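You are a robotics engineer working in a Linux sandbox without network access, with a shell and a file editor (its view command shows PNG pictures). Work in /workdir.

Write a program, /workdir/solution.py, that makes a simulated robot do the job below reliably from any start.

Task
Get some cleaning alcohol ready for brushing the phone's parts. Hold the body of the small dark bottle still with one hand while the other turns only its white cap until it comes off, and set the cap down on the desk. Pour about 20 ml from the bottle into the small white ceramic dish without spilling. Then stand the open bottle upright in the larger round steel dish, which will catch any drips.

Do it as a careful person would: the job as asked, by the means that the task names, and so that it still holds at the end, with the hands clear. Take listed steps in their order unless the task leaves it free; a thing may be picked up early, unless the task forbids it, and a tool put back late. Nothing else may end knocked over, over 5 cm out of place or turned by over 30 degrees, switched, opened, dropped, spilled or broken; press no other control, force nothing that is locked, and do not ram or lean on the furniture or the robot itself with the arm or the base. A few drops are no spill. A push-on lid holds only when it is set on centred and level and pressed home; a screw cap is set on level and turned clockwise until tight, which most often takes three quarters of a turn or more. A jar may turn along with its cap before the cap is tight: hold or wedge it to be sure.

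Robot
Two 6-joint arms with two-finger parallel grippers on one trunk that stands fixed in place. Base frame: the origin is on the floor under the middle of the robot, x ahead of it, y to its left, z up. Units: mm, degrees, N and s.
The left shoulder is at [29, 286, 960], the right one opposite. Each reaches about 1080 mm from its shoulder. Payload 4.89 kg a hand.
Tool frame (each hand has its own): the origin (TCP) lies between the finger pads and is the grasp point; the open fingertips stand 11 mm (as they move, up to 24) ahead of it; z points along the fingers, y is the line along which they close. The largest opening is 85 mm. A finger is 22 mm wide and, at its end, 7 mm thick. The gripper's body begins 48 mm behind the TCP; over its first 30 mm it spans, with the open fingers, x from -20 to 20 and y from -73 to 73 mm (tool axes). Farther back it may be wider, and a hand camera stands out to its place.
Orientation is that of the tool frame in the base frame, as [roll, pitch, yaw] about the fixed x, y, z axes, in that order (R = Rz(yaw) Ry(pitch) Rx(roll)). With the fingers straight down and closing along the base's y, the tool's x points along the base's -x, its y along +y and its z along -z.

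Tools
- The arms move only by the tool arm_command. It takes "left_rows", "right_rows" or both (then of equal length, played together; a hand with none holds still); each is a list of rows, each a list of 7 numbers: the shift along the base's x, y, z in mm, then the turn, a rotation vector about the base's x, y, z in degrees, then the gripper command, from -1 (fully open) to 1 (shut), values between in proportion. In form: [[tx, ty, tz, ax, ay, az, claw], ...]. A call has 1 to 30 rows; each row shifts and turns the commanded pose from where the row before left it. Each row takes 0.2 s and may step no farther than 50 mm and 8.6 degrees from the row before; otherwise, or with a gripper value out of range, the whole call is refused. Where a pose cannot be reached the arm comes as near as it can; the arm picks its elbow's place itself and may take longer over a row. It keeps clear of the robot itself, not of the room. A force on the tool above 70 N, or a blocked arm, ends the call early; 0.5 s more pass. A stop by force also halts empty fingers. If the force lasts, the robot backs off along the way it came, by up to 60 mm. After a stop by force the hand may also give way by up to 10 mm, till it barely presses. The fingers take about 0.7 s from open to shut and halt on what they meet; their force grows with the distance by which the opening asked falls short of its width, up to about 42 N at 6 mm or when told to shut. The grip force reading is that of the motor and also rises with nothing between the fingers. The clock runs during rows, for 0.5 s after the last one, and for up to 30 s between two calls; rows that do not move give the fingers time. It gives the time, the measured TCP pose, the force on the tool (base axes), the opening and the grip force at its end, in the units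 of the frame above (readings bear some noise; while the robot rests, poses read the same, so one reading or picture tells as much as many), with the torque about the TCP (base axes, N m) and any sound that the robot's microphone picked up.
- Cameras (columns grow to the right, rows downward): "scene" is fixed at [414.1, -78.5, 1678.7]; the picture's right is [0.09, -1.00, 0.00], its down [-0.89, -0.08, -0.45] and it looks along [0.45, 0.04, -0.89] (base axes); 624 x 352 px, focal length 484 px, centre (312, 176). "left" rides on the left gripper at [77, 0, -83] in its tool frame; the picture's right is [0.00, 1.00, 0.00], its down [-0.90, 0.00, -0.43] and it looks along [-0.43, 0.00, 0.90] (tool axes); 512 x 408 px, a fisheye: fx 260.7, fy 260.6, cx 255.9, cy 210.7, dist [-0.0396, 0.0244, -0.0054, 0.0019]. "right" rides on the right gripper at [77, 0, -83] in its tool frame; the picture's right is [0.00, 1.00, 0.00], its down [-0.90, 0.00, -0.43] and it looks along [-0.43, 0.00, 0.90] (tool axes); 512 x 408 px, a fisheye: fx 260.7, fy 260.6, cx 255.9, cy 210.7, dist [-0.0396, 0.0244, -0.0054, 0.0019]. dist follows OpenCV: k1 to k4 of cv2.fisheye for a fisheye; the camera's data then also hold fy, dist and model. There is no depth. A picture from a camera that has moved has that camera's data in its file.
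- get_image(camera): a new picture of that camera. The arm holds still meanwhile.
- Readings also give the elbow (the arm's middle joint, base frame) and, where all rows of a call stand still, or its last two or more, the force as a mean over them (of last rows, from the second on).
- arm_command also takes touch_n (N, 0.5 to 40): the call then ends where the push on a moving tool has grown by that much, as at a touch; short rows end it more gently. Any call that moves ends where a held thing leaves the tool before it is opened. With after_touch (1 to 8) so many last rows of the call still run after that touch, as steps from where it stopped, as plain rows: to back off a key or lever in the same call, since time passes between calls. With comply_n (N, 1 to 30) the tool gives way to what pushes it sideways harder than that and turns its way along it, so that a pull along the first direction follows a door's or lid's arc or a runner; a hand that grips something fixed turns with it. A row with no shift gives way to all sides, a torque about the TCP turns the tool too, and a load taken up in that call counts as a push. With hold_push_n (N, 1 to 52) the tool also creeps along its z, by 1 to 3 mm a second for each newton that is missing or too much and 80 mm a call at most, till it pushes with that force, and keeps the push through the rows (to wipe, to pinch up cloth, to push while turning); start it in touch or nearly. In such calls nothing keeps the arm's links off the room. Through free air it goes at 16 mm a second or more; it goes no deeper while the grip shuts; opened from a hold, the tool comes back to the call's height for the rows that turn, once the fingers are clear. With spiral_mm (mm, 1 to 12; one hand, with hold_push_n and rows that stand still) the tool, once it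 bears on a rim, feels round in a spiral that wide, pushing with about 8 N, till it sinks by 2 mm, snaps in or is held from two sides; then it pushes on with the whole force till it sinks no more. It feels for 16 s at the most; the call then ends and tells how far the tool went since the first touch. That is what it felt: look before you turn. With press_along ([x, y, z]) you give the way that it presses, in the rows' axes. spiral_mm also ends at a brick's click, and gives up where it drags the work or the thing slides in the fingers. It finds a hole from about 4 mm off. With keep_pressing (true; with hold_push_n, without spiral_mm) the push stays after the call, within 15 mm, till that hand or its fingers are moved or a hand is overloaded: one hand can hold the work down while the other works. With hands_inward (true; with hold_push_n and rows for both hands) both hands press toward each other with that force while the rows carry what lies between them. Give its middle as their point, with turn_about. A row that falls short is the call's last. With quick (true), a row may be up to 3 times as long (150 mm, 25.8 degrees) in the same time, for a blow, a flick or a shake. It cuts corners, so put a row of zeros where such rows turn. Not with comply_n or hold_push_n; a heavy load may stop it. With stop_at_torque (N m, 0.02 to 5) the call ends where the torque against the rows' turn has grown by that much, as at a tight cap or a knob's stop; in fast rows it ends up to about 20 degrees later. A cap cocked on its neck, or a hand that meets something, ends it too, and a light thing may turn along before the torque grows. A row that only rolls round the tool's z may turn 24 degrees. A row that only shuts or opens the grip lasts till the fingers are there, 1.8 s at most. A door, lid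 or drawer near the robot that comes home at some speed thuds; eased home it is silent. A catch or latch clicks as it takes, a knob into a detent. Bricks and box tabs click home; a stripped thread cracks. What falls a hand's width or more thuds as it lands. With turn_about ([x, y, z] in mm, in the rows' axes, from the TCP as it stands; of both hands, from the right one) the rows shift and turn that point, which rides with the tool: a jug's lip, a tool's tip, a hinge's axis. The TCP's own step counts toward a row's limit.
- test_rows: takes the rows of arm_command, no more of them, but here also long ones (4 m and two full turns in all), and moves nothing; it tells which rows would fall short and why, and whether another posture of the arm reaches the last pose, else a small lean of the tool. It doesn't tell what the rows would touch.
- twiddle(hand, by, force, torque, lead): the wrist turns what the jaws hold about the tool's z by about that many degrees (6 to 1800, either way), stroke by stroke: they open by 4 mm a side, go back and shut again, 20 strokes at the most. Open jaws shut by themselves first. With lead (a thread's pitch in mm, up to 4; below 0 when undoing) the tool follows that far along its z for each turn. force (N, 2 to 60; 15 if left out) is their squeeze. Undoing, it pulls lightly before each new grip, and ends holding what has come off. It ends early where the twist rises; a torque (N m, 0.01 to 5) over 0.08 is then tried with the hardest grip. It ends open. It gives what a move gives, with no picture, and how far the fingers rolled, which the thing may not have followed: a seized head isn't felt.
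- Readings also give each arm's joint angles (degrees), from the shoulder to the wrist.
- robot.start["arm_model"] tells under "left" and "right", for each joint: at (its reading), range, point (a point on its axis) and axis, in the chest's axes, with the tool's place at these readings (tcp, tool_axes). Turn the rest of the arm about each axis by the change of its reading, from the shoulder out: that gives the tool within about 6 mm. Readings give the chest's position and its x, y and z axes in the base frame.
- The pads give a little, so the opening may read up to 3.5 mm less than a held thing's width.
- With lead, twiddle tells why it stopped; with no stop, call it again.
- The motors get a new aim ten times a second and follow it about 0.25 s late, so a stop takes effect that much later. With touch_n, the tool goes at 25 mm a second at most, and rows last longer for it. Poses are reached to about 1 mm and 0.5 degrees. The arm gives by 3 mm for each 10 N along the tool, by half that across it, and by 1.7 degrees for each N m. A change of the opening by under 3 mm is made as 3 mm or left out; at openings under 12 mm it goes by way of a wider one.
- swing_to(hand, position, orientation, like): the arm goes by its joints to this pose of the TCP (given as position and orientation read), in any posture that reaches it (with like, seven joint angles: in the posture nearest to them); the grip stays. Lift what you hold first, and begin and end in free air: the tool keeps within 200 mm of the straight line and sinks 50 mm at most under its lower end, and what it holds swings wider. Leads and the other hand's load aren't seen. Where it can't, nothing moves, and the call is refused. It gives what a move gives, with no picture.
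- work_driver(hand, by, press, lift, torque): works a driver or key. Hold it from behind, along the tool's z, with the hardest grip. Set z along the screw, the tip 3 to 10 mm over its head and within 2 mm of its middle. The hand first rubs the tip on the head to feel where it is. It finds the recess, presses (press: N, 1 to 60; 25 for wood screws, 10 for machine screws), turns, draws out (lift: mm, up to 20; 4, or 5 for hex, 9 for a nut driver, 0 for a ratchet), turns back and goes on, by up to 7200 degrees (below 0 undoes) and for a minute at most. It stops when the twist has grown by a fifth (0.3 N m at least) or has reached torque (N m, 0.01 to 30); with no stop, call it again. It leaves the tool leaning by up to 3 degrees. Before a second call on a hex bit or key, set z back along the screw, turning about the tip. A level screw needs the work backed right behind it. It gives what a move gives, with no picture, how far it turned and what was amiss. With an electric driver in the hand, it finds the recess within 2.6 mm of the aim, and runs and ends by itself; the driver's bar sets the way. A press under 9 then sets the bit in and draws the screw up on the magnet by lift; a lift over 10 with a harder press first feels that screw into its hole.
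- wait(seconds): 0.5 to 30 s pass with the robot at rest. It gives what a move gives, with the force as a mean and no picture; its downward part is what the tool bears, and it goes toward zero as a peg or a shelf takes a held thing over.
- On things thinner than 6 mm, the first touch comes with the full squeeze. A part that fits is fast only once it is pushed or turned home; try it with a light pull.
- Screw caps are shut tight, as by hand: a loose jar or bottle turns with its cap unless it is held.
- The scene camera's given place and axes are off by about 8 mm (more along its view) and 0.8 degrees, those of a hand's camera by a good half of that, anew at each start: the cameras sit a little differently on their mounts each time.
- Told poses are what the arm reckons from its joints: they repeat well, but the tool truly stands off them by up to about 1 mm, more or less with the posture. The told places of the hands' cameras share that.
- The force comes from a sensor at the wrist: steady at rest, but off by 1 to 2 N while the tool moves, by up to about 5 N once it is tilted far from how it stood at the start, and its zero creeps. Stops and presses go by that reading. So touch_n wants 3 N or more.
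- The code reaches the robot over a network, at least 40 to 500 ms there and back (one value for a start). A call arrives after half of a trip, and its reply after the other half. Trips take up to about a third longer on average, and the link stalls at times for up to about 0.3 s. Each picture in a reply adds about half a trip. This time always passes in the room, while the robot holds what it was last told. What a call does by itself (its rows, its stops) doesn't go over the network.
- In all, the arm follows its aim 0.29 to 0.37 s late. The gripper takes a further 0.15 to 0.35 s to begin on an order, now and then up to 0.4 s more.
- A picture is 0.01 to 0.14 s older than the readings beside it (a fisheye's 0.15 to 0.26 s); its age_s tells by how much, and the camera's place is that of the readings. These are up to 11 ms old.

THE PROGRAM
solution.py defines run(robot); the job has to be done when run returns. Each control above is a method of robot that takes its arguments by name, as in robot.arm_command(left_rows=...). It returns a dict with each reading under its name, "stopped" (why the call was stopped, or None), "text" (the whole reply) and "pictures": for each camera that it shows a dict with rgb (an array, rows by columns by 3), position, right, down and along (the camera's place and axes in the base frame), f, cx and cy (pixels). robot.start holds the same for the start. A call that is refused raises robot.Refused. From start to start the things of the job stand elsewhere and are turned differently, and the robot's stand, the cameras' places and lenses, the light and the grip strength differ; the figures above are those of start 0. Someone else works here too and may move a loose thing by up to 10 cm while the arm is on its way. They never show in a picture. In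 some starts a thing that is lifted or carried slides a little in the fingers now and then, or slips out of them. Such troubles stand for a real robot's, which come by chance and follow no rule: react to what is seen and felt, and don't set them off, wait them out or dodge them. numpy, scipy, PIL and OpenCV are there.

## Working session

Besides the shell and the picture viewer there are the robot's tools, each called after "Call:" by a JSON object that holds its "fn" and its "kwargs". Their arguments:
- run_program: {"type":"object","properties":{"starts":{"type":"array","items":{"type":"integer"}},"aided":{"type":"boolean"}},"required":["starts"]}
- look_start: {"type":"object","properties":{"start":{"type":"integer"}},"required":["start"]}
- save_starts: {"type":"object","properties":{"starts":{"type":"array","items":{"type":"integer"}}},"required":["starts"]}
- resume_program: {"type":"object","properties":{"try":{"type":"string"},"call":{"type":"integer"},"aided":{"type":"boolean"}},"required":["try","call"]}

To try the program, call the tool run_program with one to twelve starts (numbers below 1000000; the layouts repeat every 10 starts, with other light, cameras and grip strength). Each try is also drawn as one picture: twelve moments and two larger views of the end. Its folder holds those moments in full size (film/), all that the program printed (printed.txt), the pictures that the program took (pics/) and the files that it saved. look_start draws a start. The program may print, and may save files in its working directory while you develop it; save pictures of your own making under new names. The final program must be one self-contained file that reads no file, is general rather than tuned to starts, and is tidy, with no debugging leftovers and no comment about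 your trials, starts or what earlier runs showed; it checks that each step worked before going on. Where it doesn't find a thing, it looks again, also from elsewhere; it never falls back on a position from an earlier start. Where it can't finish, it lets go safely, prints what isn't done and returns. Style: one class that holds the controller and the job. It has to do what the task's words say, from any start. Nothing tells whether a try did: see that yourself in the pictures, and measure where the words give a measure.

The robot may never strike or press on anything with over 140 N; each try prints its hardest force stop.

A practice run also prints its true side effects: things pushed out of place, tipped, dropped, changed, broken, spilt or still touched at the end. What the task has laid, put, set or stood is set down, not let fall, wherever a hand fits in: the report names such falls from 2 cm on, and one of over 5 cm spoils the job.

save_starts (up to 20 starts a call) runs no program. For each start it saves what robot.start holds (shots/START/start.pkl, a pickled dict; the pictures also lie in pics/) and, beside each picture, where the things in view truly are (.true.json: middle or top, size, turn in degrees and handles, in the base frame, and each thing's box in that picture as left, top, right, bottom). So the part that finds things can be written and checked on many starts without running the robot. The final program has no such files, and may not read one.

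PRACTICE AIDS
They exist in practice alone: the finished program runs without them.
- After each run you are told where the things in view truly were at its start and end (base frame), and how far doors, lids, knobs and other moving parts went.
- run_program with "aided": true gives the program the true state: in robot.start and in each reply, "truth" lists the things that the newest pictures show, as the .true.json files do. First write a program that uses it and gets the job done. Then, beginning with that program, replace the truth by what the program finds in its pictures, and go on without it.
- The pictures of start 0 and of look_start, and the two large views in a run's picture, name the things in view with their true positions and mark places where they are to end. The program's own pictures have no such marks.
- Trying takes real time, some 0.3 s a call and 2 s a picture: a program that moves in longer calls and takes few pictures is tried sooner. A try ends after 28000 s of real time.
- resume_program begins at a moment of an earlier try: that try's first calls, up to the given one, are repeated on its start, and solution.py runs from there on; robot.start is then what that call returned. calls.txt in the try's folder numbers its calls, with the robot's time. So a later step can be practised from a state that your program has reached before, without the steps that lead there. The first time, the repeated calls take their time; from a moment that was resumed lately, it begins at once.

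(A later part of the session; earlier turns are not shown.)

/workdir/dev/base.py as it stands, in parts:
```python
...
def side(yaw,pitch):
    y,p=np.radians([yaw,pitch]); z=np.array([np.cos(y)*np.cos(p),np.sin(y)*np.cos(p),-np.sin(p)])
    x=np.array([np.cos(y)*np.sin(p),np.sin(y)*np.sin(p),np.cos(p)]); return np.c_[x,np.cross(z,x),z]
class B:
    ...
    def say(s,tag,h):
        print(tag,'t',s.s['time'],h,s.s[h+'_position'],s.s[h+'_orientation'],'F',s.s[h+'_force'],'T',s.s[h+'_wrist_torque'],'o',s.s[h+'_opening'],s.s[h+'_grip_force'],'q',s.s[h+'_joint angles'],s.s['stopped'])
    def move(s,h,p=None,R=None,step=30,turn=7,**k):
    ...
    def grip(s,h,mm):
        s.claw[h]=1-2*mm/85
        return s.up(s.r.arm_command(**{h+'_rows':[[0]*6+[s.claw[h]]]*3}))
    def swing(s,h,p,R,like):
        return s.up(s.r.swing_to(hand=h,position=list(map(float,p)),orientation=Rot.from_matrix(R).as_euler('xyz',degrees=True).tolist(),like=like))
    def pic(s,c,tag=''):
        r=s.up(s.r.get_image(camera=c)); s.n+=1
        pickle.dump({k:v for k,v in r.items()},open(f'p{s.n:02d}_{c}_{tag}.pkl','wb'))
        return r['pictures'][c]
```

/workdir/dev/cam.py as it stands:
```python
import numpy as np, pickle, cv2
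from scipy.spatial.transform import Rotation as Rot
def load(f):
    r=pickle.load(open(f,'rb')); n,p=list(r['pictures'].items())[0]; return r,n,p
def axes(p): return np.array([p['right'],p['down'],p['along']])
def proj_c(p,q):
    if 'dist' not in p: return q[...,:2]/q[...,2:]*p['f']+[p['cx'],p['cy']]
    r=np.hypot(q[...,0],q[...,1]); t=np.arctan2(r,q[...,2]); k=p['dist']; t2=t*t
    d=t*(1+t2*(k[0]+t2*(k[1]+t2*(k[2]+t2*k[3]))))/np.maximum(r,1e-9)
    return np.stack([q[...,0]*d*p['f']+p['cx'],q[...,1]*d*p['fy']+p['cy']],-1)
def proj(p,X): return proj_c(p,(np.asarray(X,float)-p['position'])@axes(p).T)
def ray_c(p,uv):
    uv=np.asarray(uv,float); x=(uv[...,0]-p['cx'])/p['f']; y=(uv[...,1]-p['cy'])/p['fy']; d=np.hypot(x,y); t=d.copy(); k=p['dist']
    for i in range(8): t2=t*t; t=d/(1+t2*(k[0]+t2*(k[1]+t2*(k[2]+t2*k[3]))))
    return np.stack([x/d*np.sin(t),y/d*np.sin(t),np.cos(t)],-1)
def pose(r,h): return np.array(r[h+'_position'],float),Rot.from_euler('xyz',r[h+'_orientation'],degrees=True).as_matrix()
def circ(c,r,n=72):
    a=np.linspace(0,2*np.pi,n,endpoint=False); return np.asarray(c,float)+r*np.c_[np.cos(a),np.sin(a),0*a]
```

View /workdir/m.png

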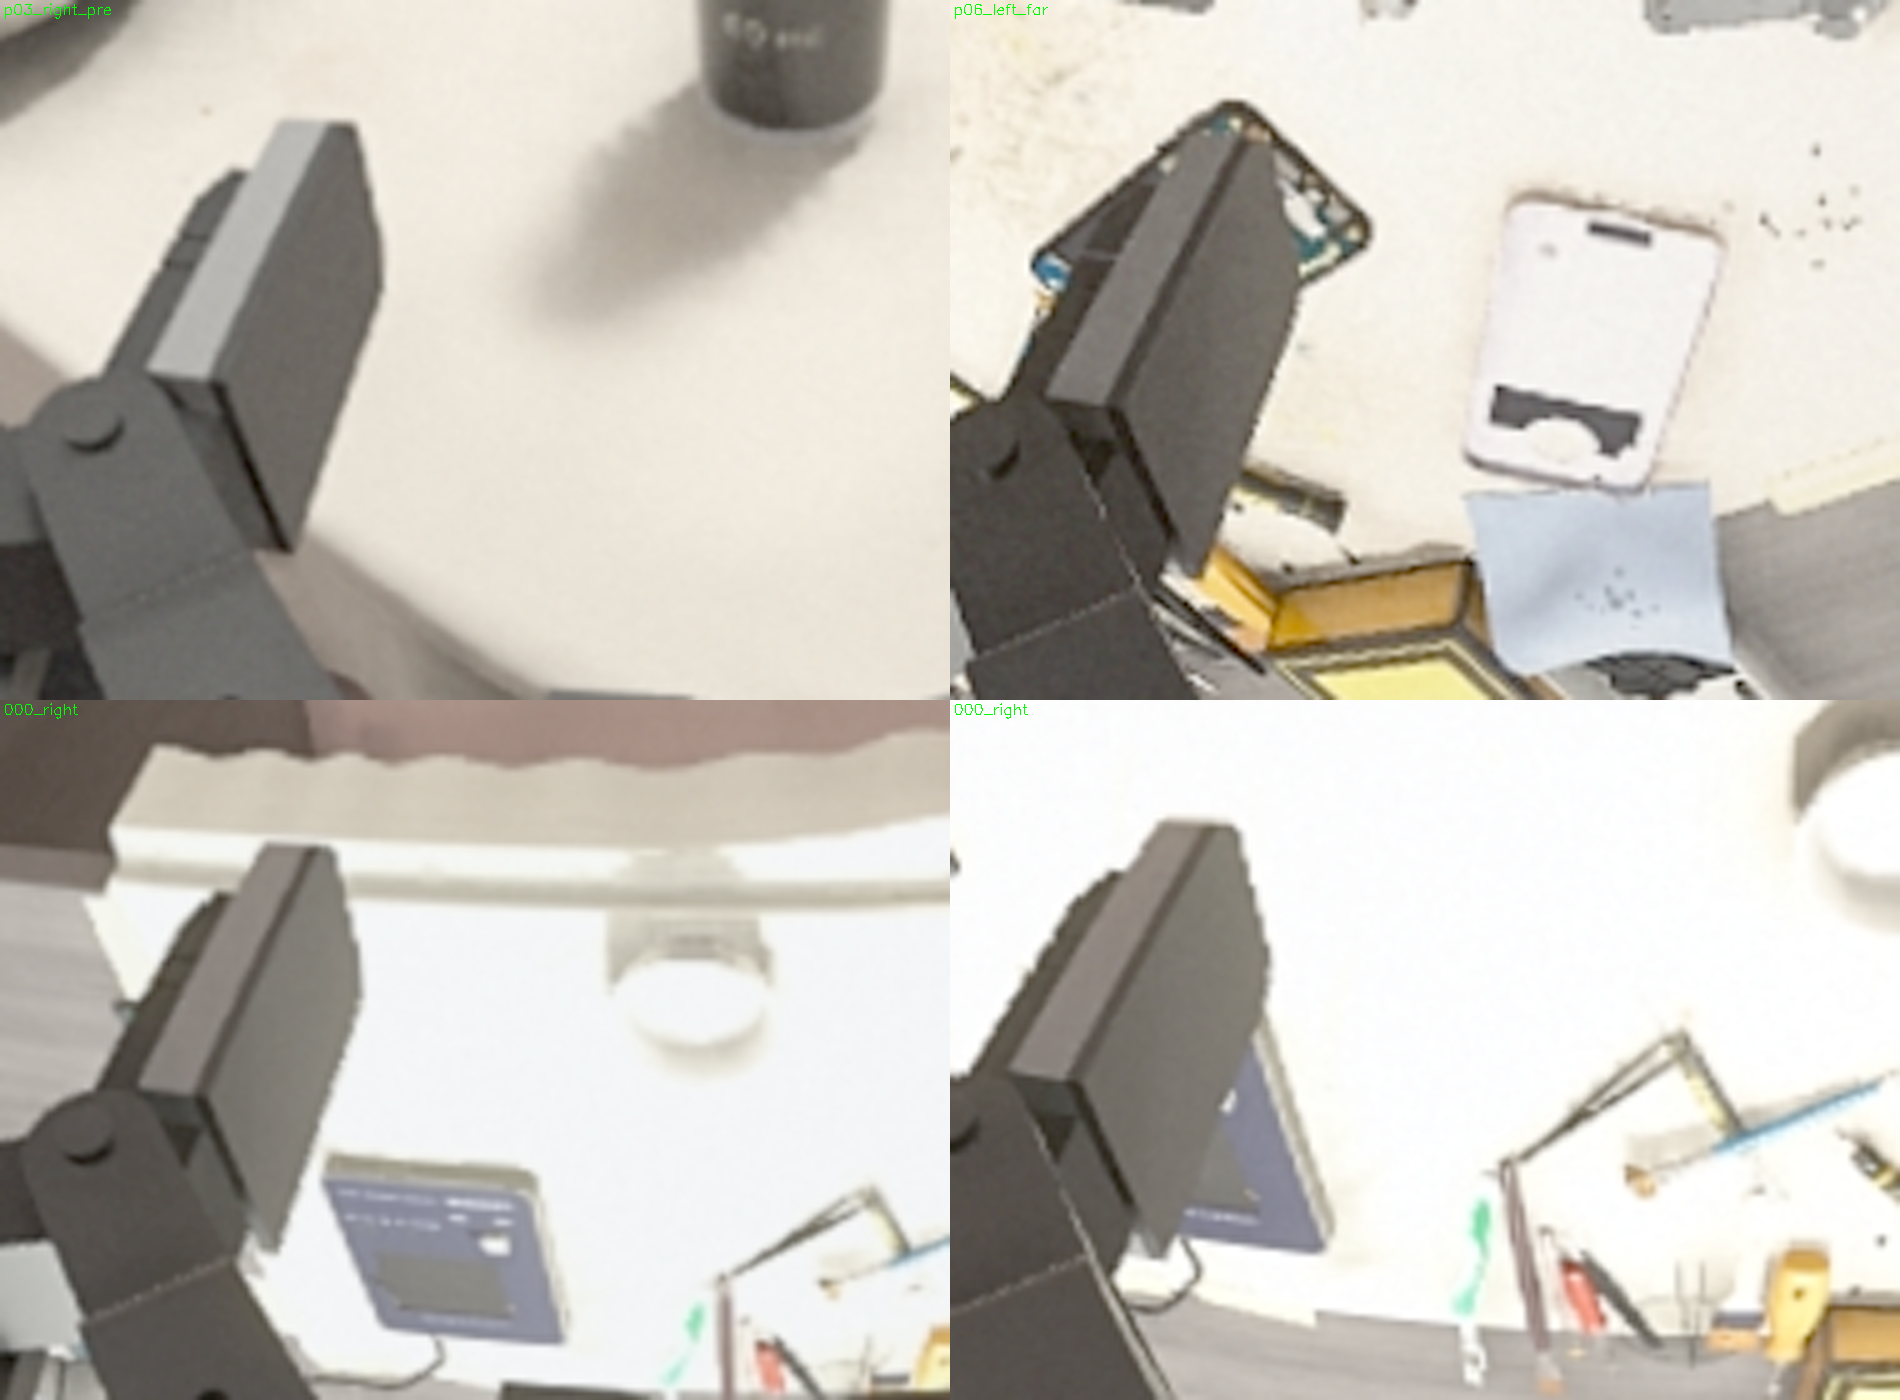

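```bash
cd /workdir/dev; sed -i "s/pickle.dump({k:v for k,v in r.items()},/pickle.dump({**s.s,**r,'alltruth':dict(s.truth)},/" base.py; cat >> cam.py <<'E'
from scipy.ndimage import map_coordinates
def samp(im,uv):
    sh=uv.shape[:-1]; u=uv.reshape(-1,2)
    return map_coordinates(im,[u[:,1],u[:,0]],order=1,mode='nearest').reshape(sh)
def gray(p,s=0.8): return cv2.GaussianBlur(p['rgb'].astype(np.float32).mean(2),(0,0),s)
def draw(p,curves,sc=3,box=None,g=1):
    im=cv2.resize(p['rgb'][:,:,::-1],None,fx=sc,fy=sc,interpolation=cv2.INTER_CUBIC); im=(255*(im/255.)**g).astype(np.uint8)
    for i,c in enumerate(curves):
        for u in c.reshape(-1,2): cv2.circle(im,tuple(np.round((u+.5)*sc-.5).astype(int)),1,[(0,0,255),(0,255,0),(255,0,0),(255,0,255),(0,200,255)][i%5],-1)
    if box: im=im[box[1]*sc:box[3]*sc,box[0]*sc:box[2]*sc]
    return im
def tile(ims,cols):
    while len(ims)%cols: ims.append(ims[0]*0)
    cv2.imwrite('/workdir/m.png',np.vstack([np.hstack(ims[i:i+cols]) for i in range(0,len(ims),cols)]))
E
cat > cal.py <<'E'
from cam import *
import itertools
from scipy.optimize import minimize
np.set_printoptions(precision=3,suppress=True)
def model(half,W=11,T=7,Z=11,L=37):
    P=[];N=[]
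    for s in(1,-1):
        for y in np.linspace(1,T-1,5): P.append([W,s*(half+y),Z]); N.append([0,0,1])
        for x in np.linspace(-W+2,W-2,7): P.append([x,s*half,Z]); N.append([0,0,1])
        for z in np.linspace(Z-L+4,Z-3,8): P.append([-W,s*half,z]); N.append([-1,0,0])
        for z in np.linspace(Z-7,Z-1.5,4): P.append([W,s*(half+T),z]); N.append([0,s,0])
    return np.array(P,float),np.array(N,float)
def cal(p,t,R,opening,**k):
    P,N=model(opening/2,**k); A=axes(p)@R; c=R.T@(p['position']-t); g=np.log(gray(p,0.7)+20)
    def sc(d,e):
        q=P-(c+d)[...,None,:]; a=proj_c(p,q@A.T); n=proj_c(p,(q+N*.5)@A.T)-a; n/=np.linalg.norm(n,axis=-1,keepdims=True)
        return np.clip(samp(g,a+n*e)-samp(g,a-n*e),-.2,.8).mean(-1)
    G=np.array(list(itertools.product(np.arange(-10,10.1,1),repeat=3))); s=sc(G,2.5); d=G[s.argmax()]
    d=minimize(lambda d:-sc(d,1.2),d,method='Nelder-Mead',options=dict(initial_simplex=d+np.r_[np.zeros((1,3)),np.eye(3)*.7])).x
    return d,sc(d,1.2),proj_c(p,(P-c-d)@A.T)
if __name__=='__main__':
    D=[];ims=[]
    for i in range(20):
        r=pickle.load(open(f'../shots/{i}/start.pkl','rb'))
        for n in('left','right'):
            p=r['pictures'][n]; t,R=pose(r,n); d,s,uv=cal(p,t,R,r[n+'_opening']); D.append(d)
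            if i<5: print(i,n,R.T@(p['position']-t),(axes(p)@R).ravel(),d,round(s,2))
            if i<3: ims.append(draw(p,[uv],3,(100,230,410,370)))
    print(np.mean(D,0),np.std(D,0)); tile(ims,2)
E
python3 cal.py
```

```text
0 left [ 76.946   0.566 -83.066] [ 0.001  1.    -0.002 -0.903 -0.    -0.43  -0.43   0.002  0.903] [-1.243  0.977  5.186] 0.27
0 right [ 77.157   0.475 -83.034] [ 0.     1.    -0.001 -0.903  0.    -0.429 -0.429  0.001  0.903] [-2.543  0.322  2.828] 0.38
1 left [ 77.8    -0.546 -83.399] [-0.001  1.    -0.001 -0.902 -0.001 -0.431 -0.431  0.     0.902] [-0.027 -4.049  6.011] 0.28
1 right [ 77.2  -0.7 -82.9] [-0.001  1.    -0.    -0.902 -0.001 -0.431 -0.431 -0.     0.902] [ 7.81   3.268 -5.976] 0.36
2 left [ 76.9   0.9 -83.5] [-0.001  1.     0.    -0.903 -0.001 -0.43  -0.43  -0.001  0.903] [ 1.558 -1.786  0.776] 0.22
2 right [ 77.101   0.265 -83.   ] [-0.001  1.    -0.001 -0.902 -0.001 -0.431 -0.431  0.     0.902] [0.568 3.301 0.832] 0.38
3 left [ 77.5  -0.5 -83.2] [ 0.     1.     0.001 -0.902  0.001 -0.432 -0.432 -0.001  0.902] [ 5.173  3.446 -0.42 ] 0.19
3 right [ 76.945  -0.655 -82.967] [-0.001  1.     0.    -0.902 -0.001 -0.432 -0.432 -0.     0.902] [-3.437 -1.424  2.301] 0.24
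4 left [ 77.655  -0.5   -83.136] [-0.001  1.    -0.    -0.903 -0.001 -0.43  -0.43  -0.     0.903] [-1.699  3.843 -0.381] 0.35
4 right [ 76.999  -0.534 -82.7  ] [-0.002  1.    -0.    -0.902 -0.002 -0.431 -0.432 -0.001  0.902] [-6.18   1.504  7.645] 0.4
[-0.785  0.006  1.931] [3.067 2.712 4.463]
```

View /workdir/m.png

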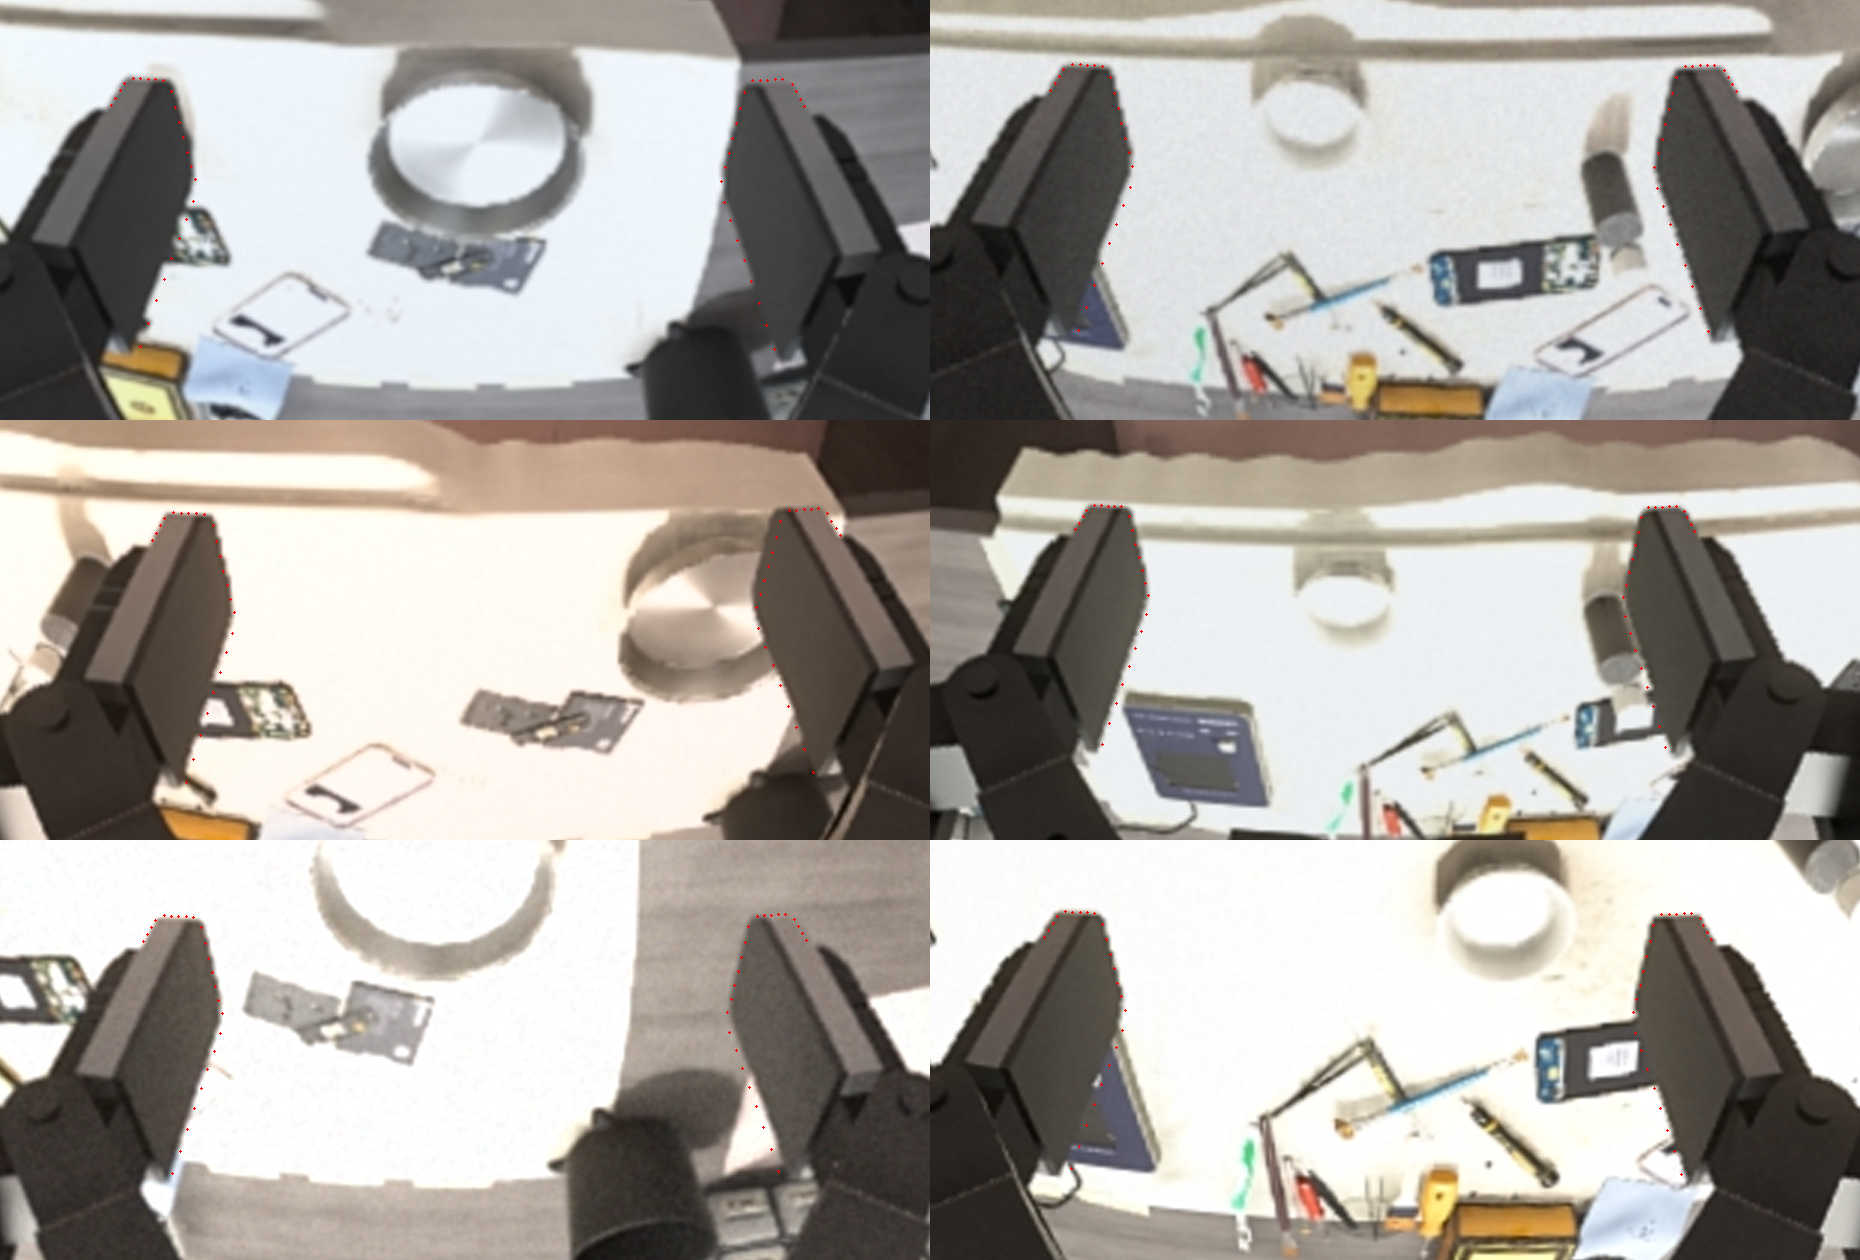

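```bash
cd /workdir/dev; cat > e5.py <<'E'
def run(robot):
    b=B(robot)
    b.move('left',[740,300,1000],side(180,90),step=45); b.pic('left','s1')
    b.swing('right',[600,-300,980],side(0,35),[0,10,0,100,0,-90,0]); b.pic('right','s1')
    b.move('right',[620,-30,980],side(20,35),step=45); b.pic('right','s2')
    P=np.array(b.truth['alcohol bottle']['centre']); P[2]=810
    d=P[:2]-[60,-420]; D=np.linalg.norm(d)
    if D>1020:
        b.move('left',[P[0]-40,P[1],950],side(180,90),step=45); b.pic('left','b1')
        b.move('left',[P[0],P[1],905],side(180,90),step=45); b.pic('left','b2'); return
    R=side(np.degrees(np.arctan2(d[1],d[0])-np.arcsin(127/D)),10)
    b.move('right',P-120*R[:,2]+[0,0,40],R,step=45); b.pic('right','pre')
    Q=np.array(b.truth['alcohol bottle']['centre']); Q[2]=810; print('moved',Q-P); P=Q
    b.move('right',P-45*R[:,2],R,step=20); b.pic('right','near')
    b.move('right',P,R,step=15); b.grip('right',0); b.say('grip','right'); b.pic('right','held')
    for i in range(3):
        b.move('right',P+[0,0,12],R,step=12); b.move('right',P+[-10,60,12],R,step=12); b.pic('right','carry'); b.say('c','right'); print(b.truth['alcohol bottle'])
        b.move('right',P+[0,0,12],R,step=12)
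E
cat base.py e5.py > ../solution.py
```

```text
(no output)
```

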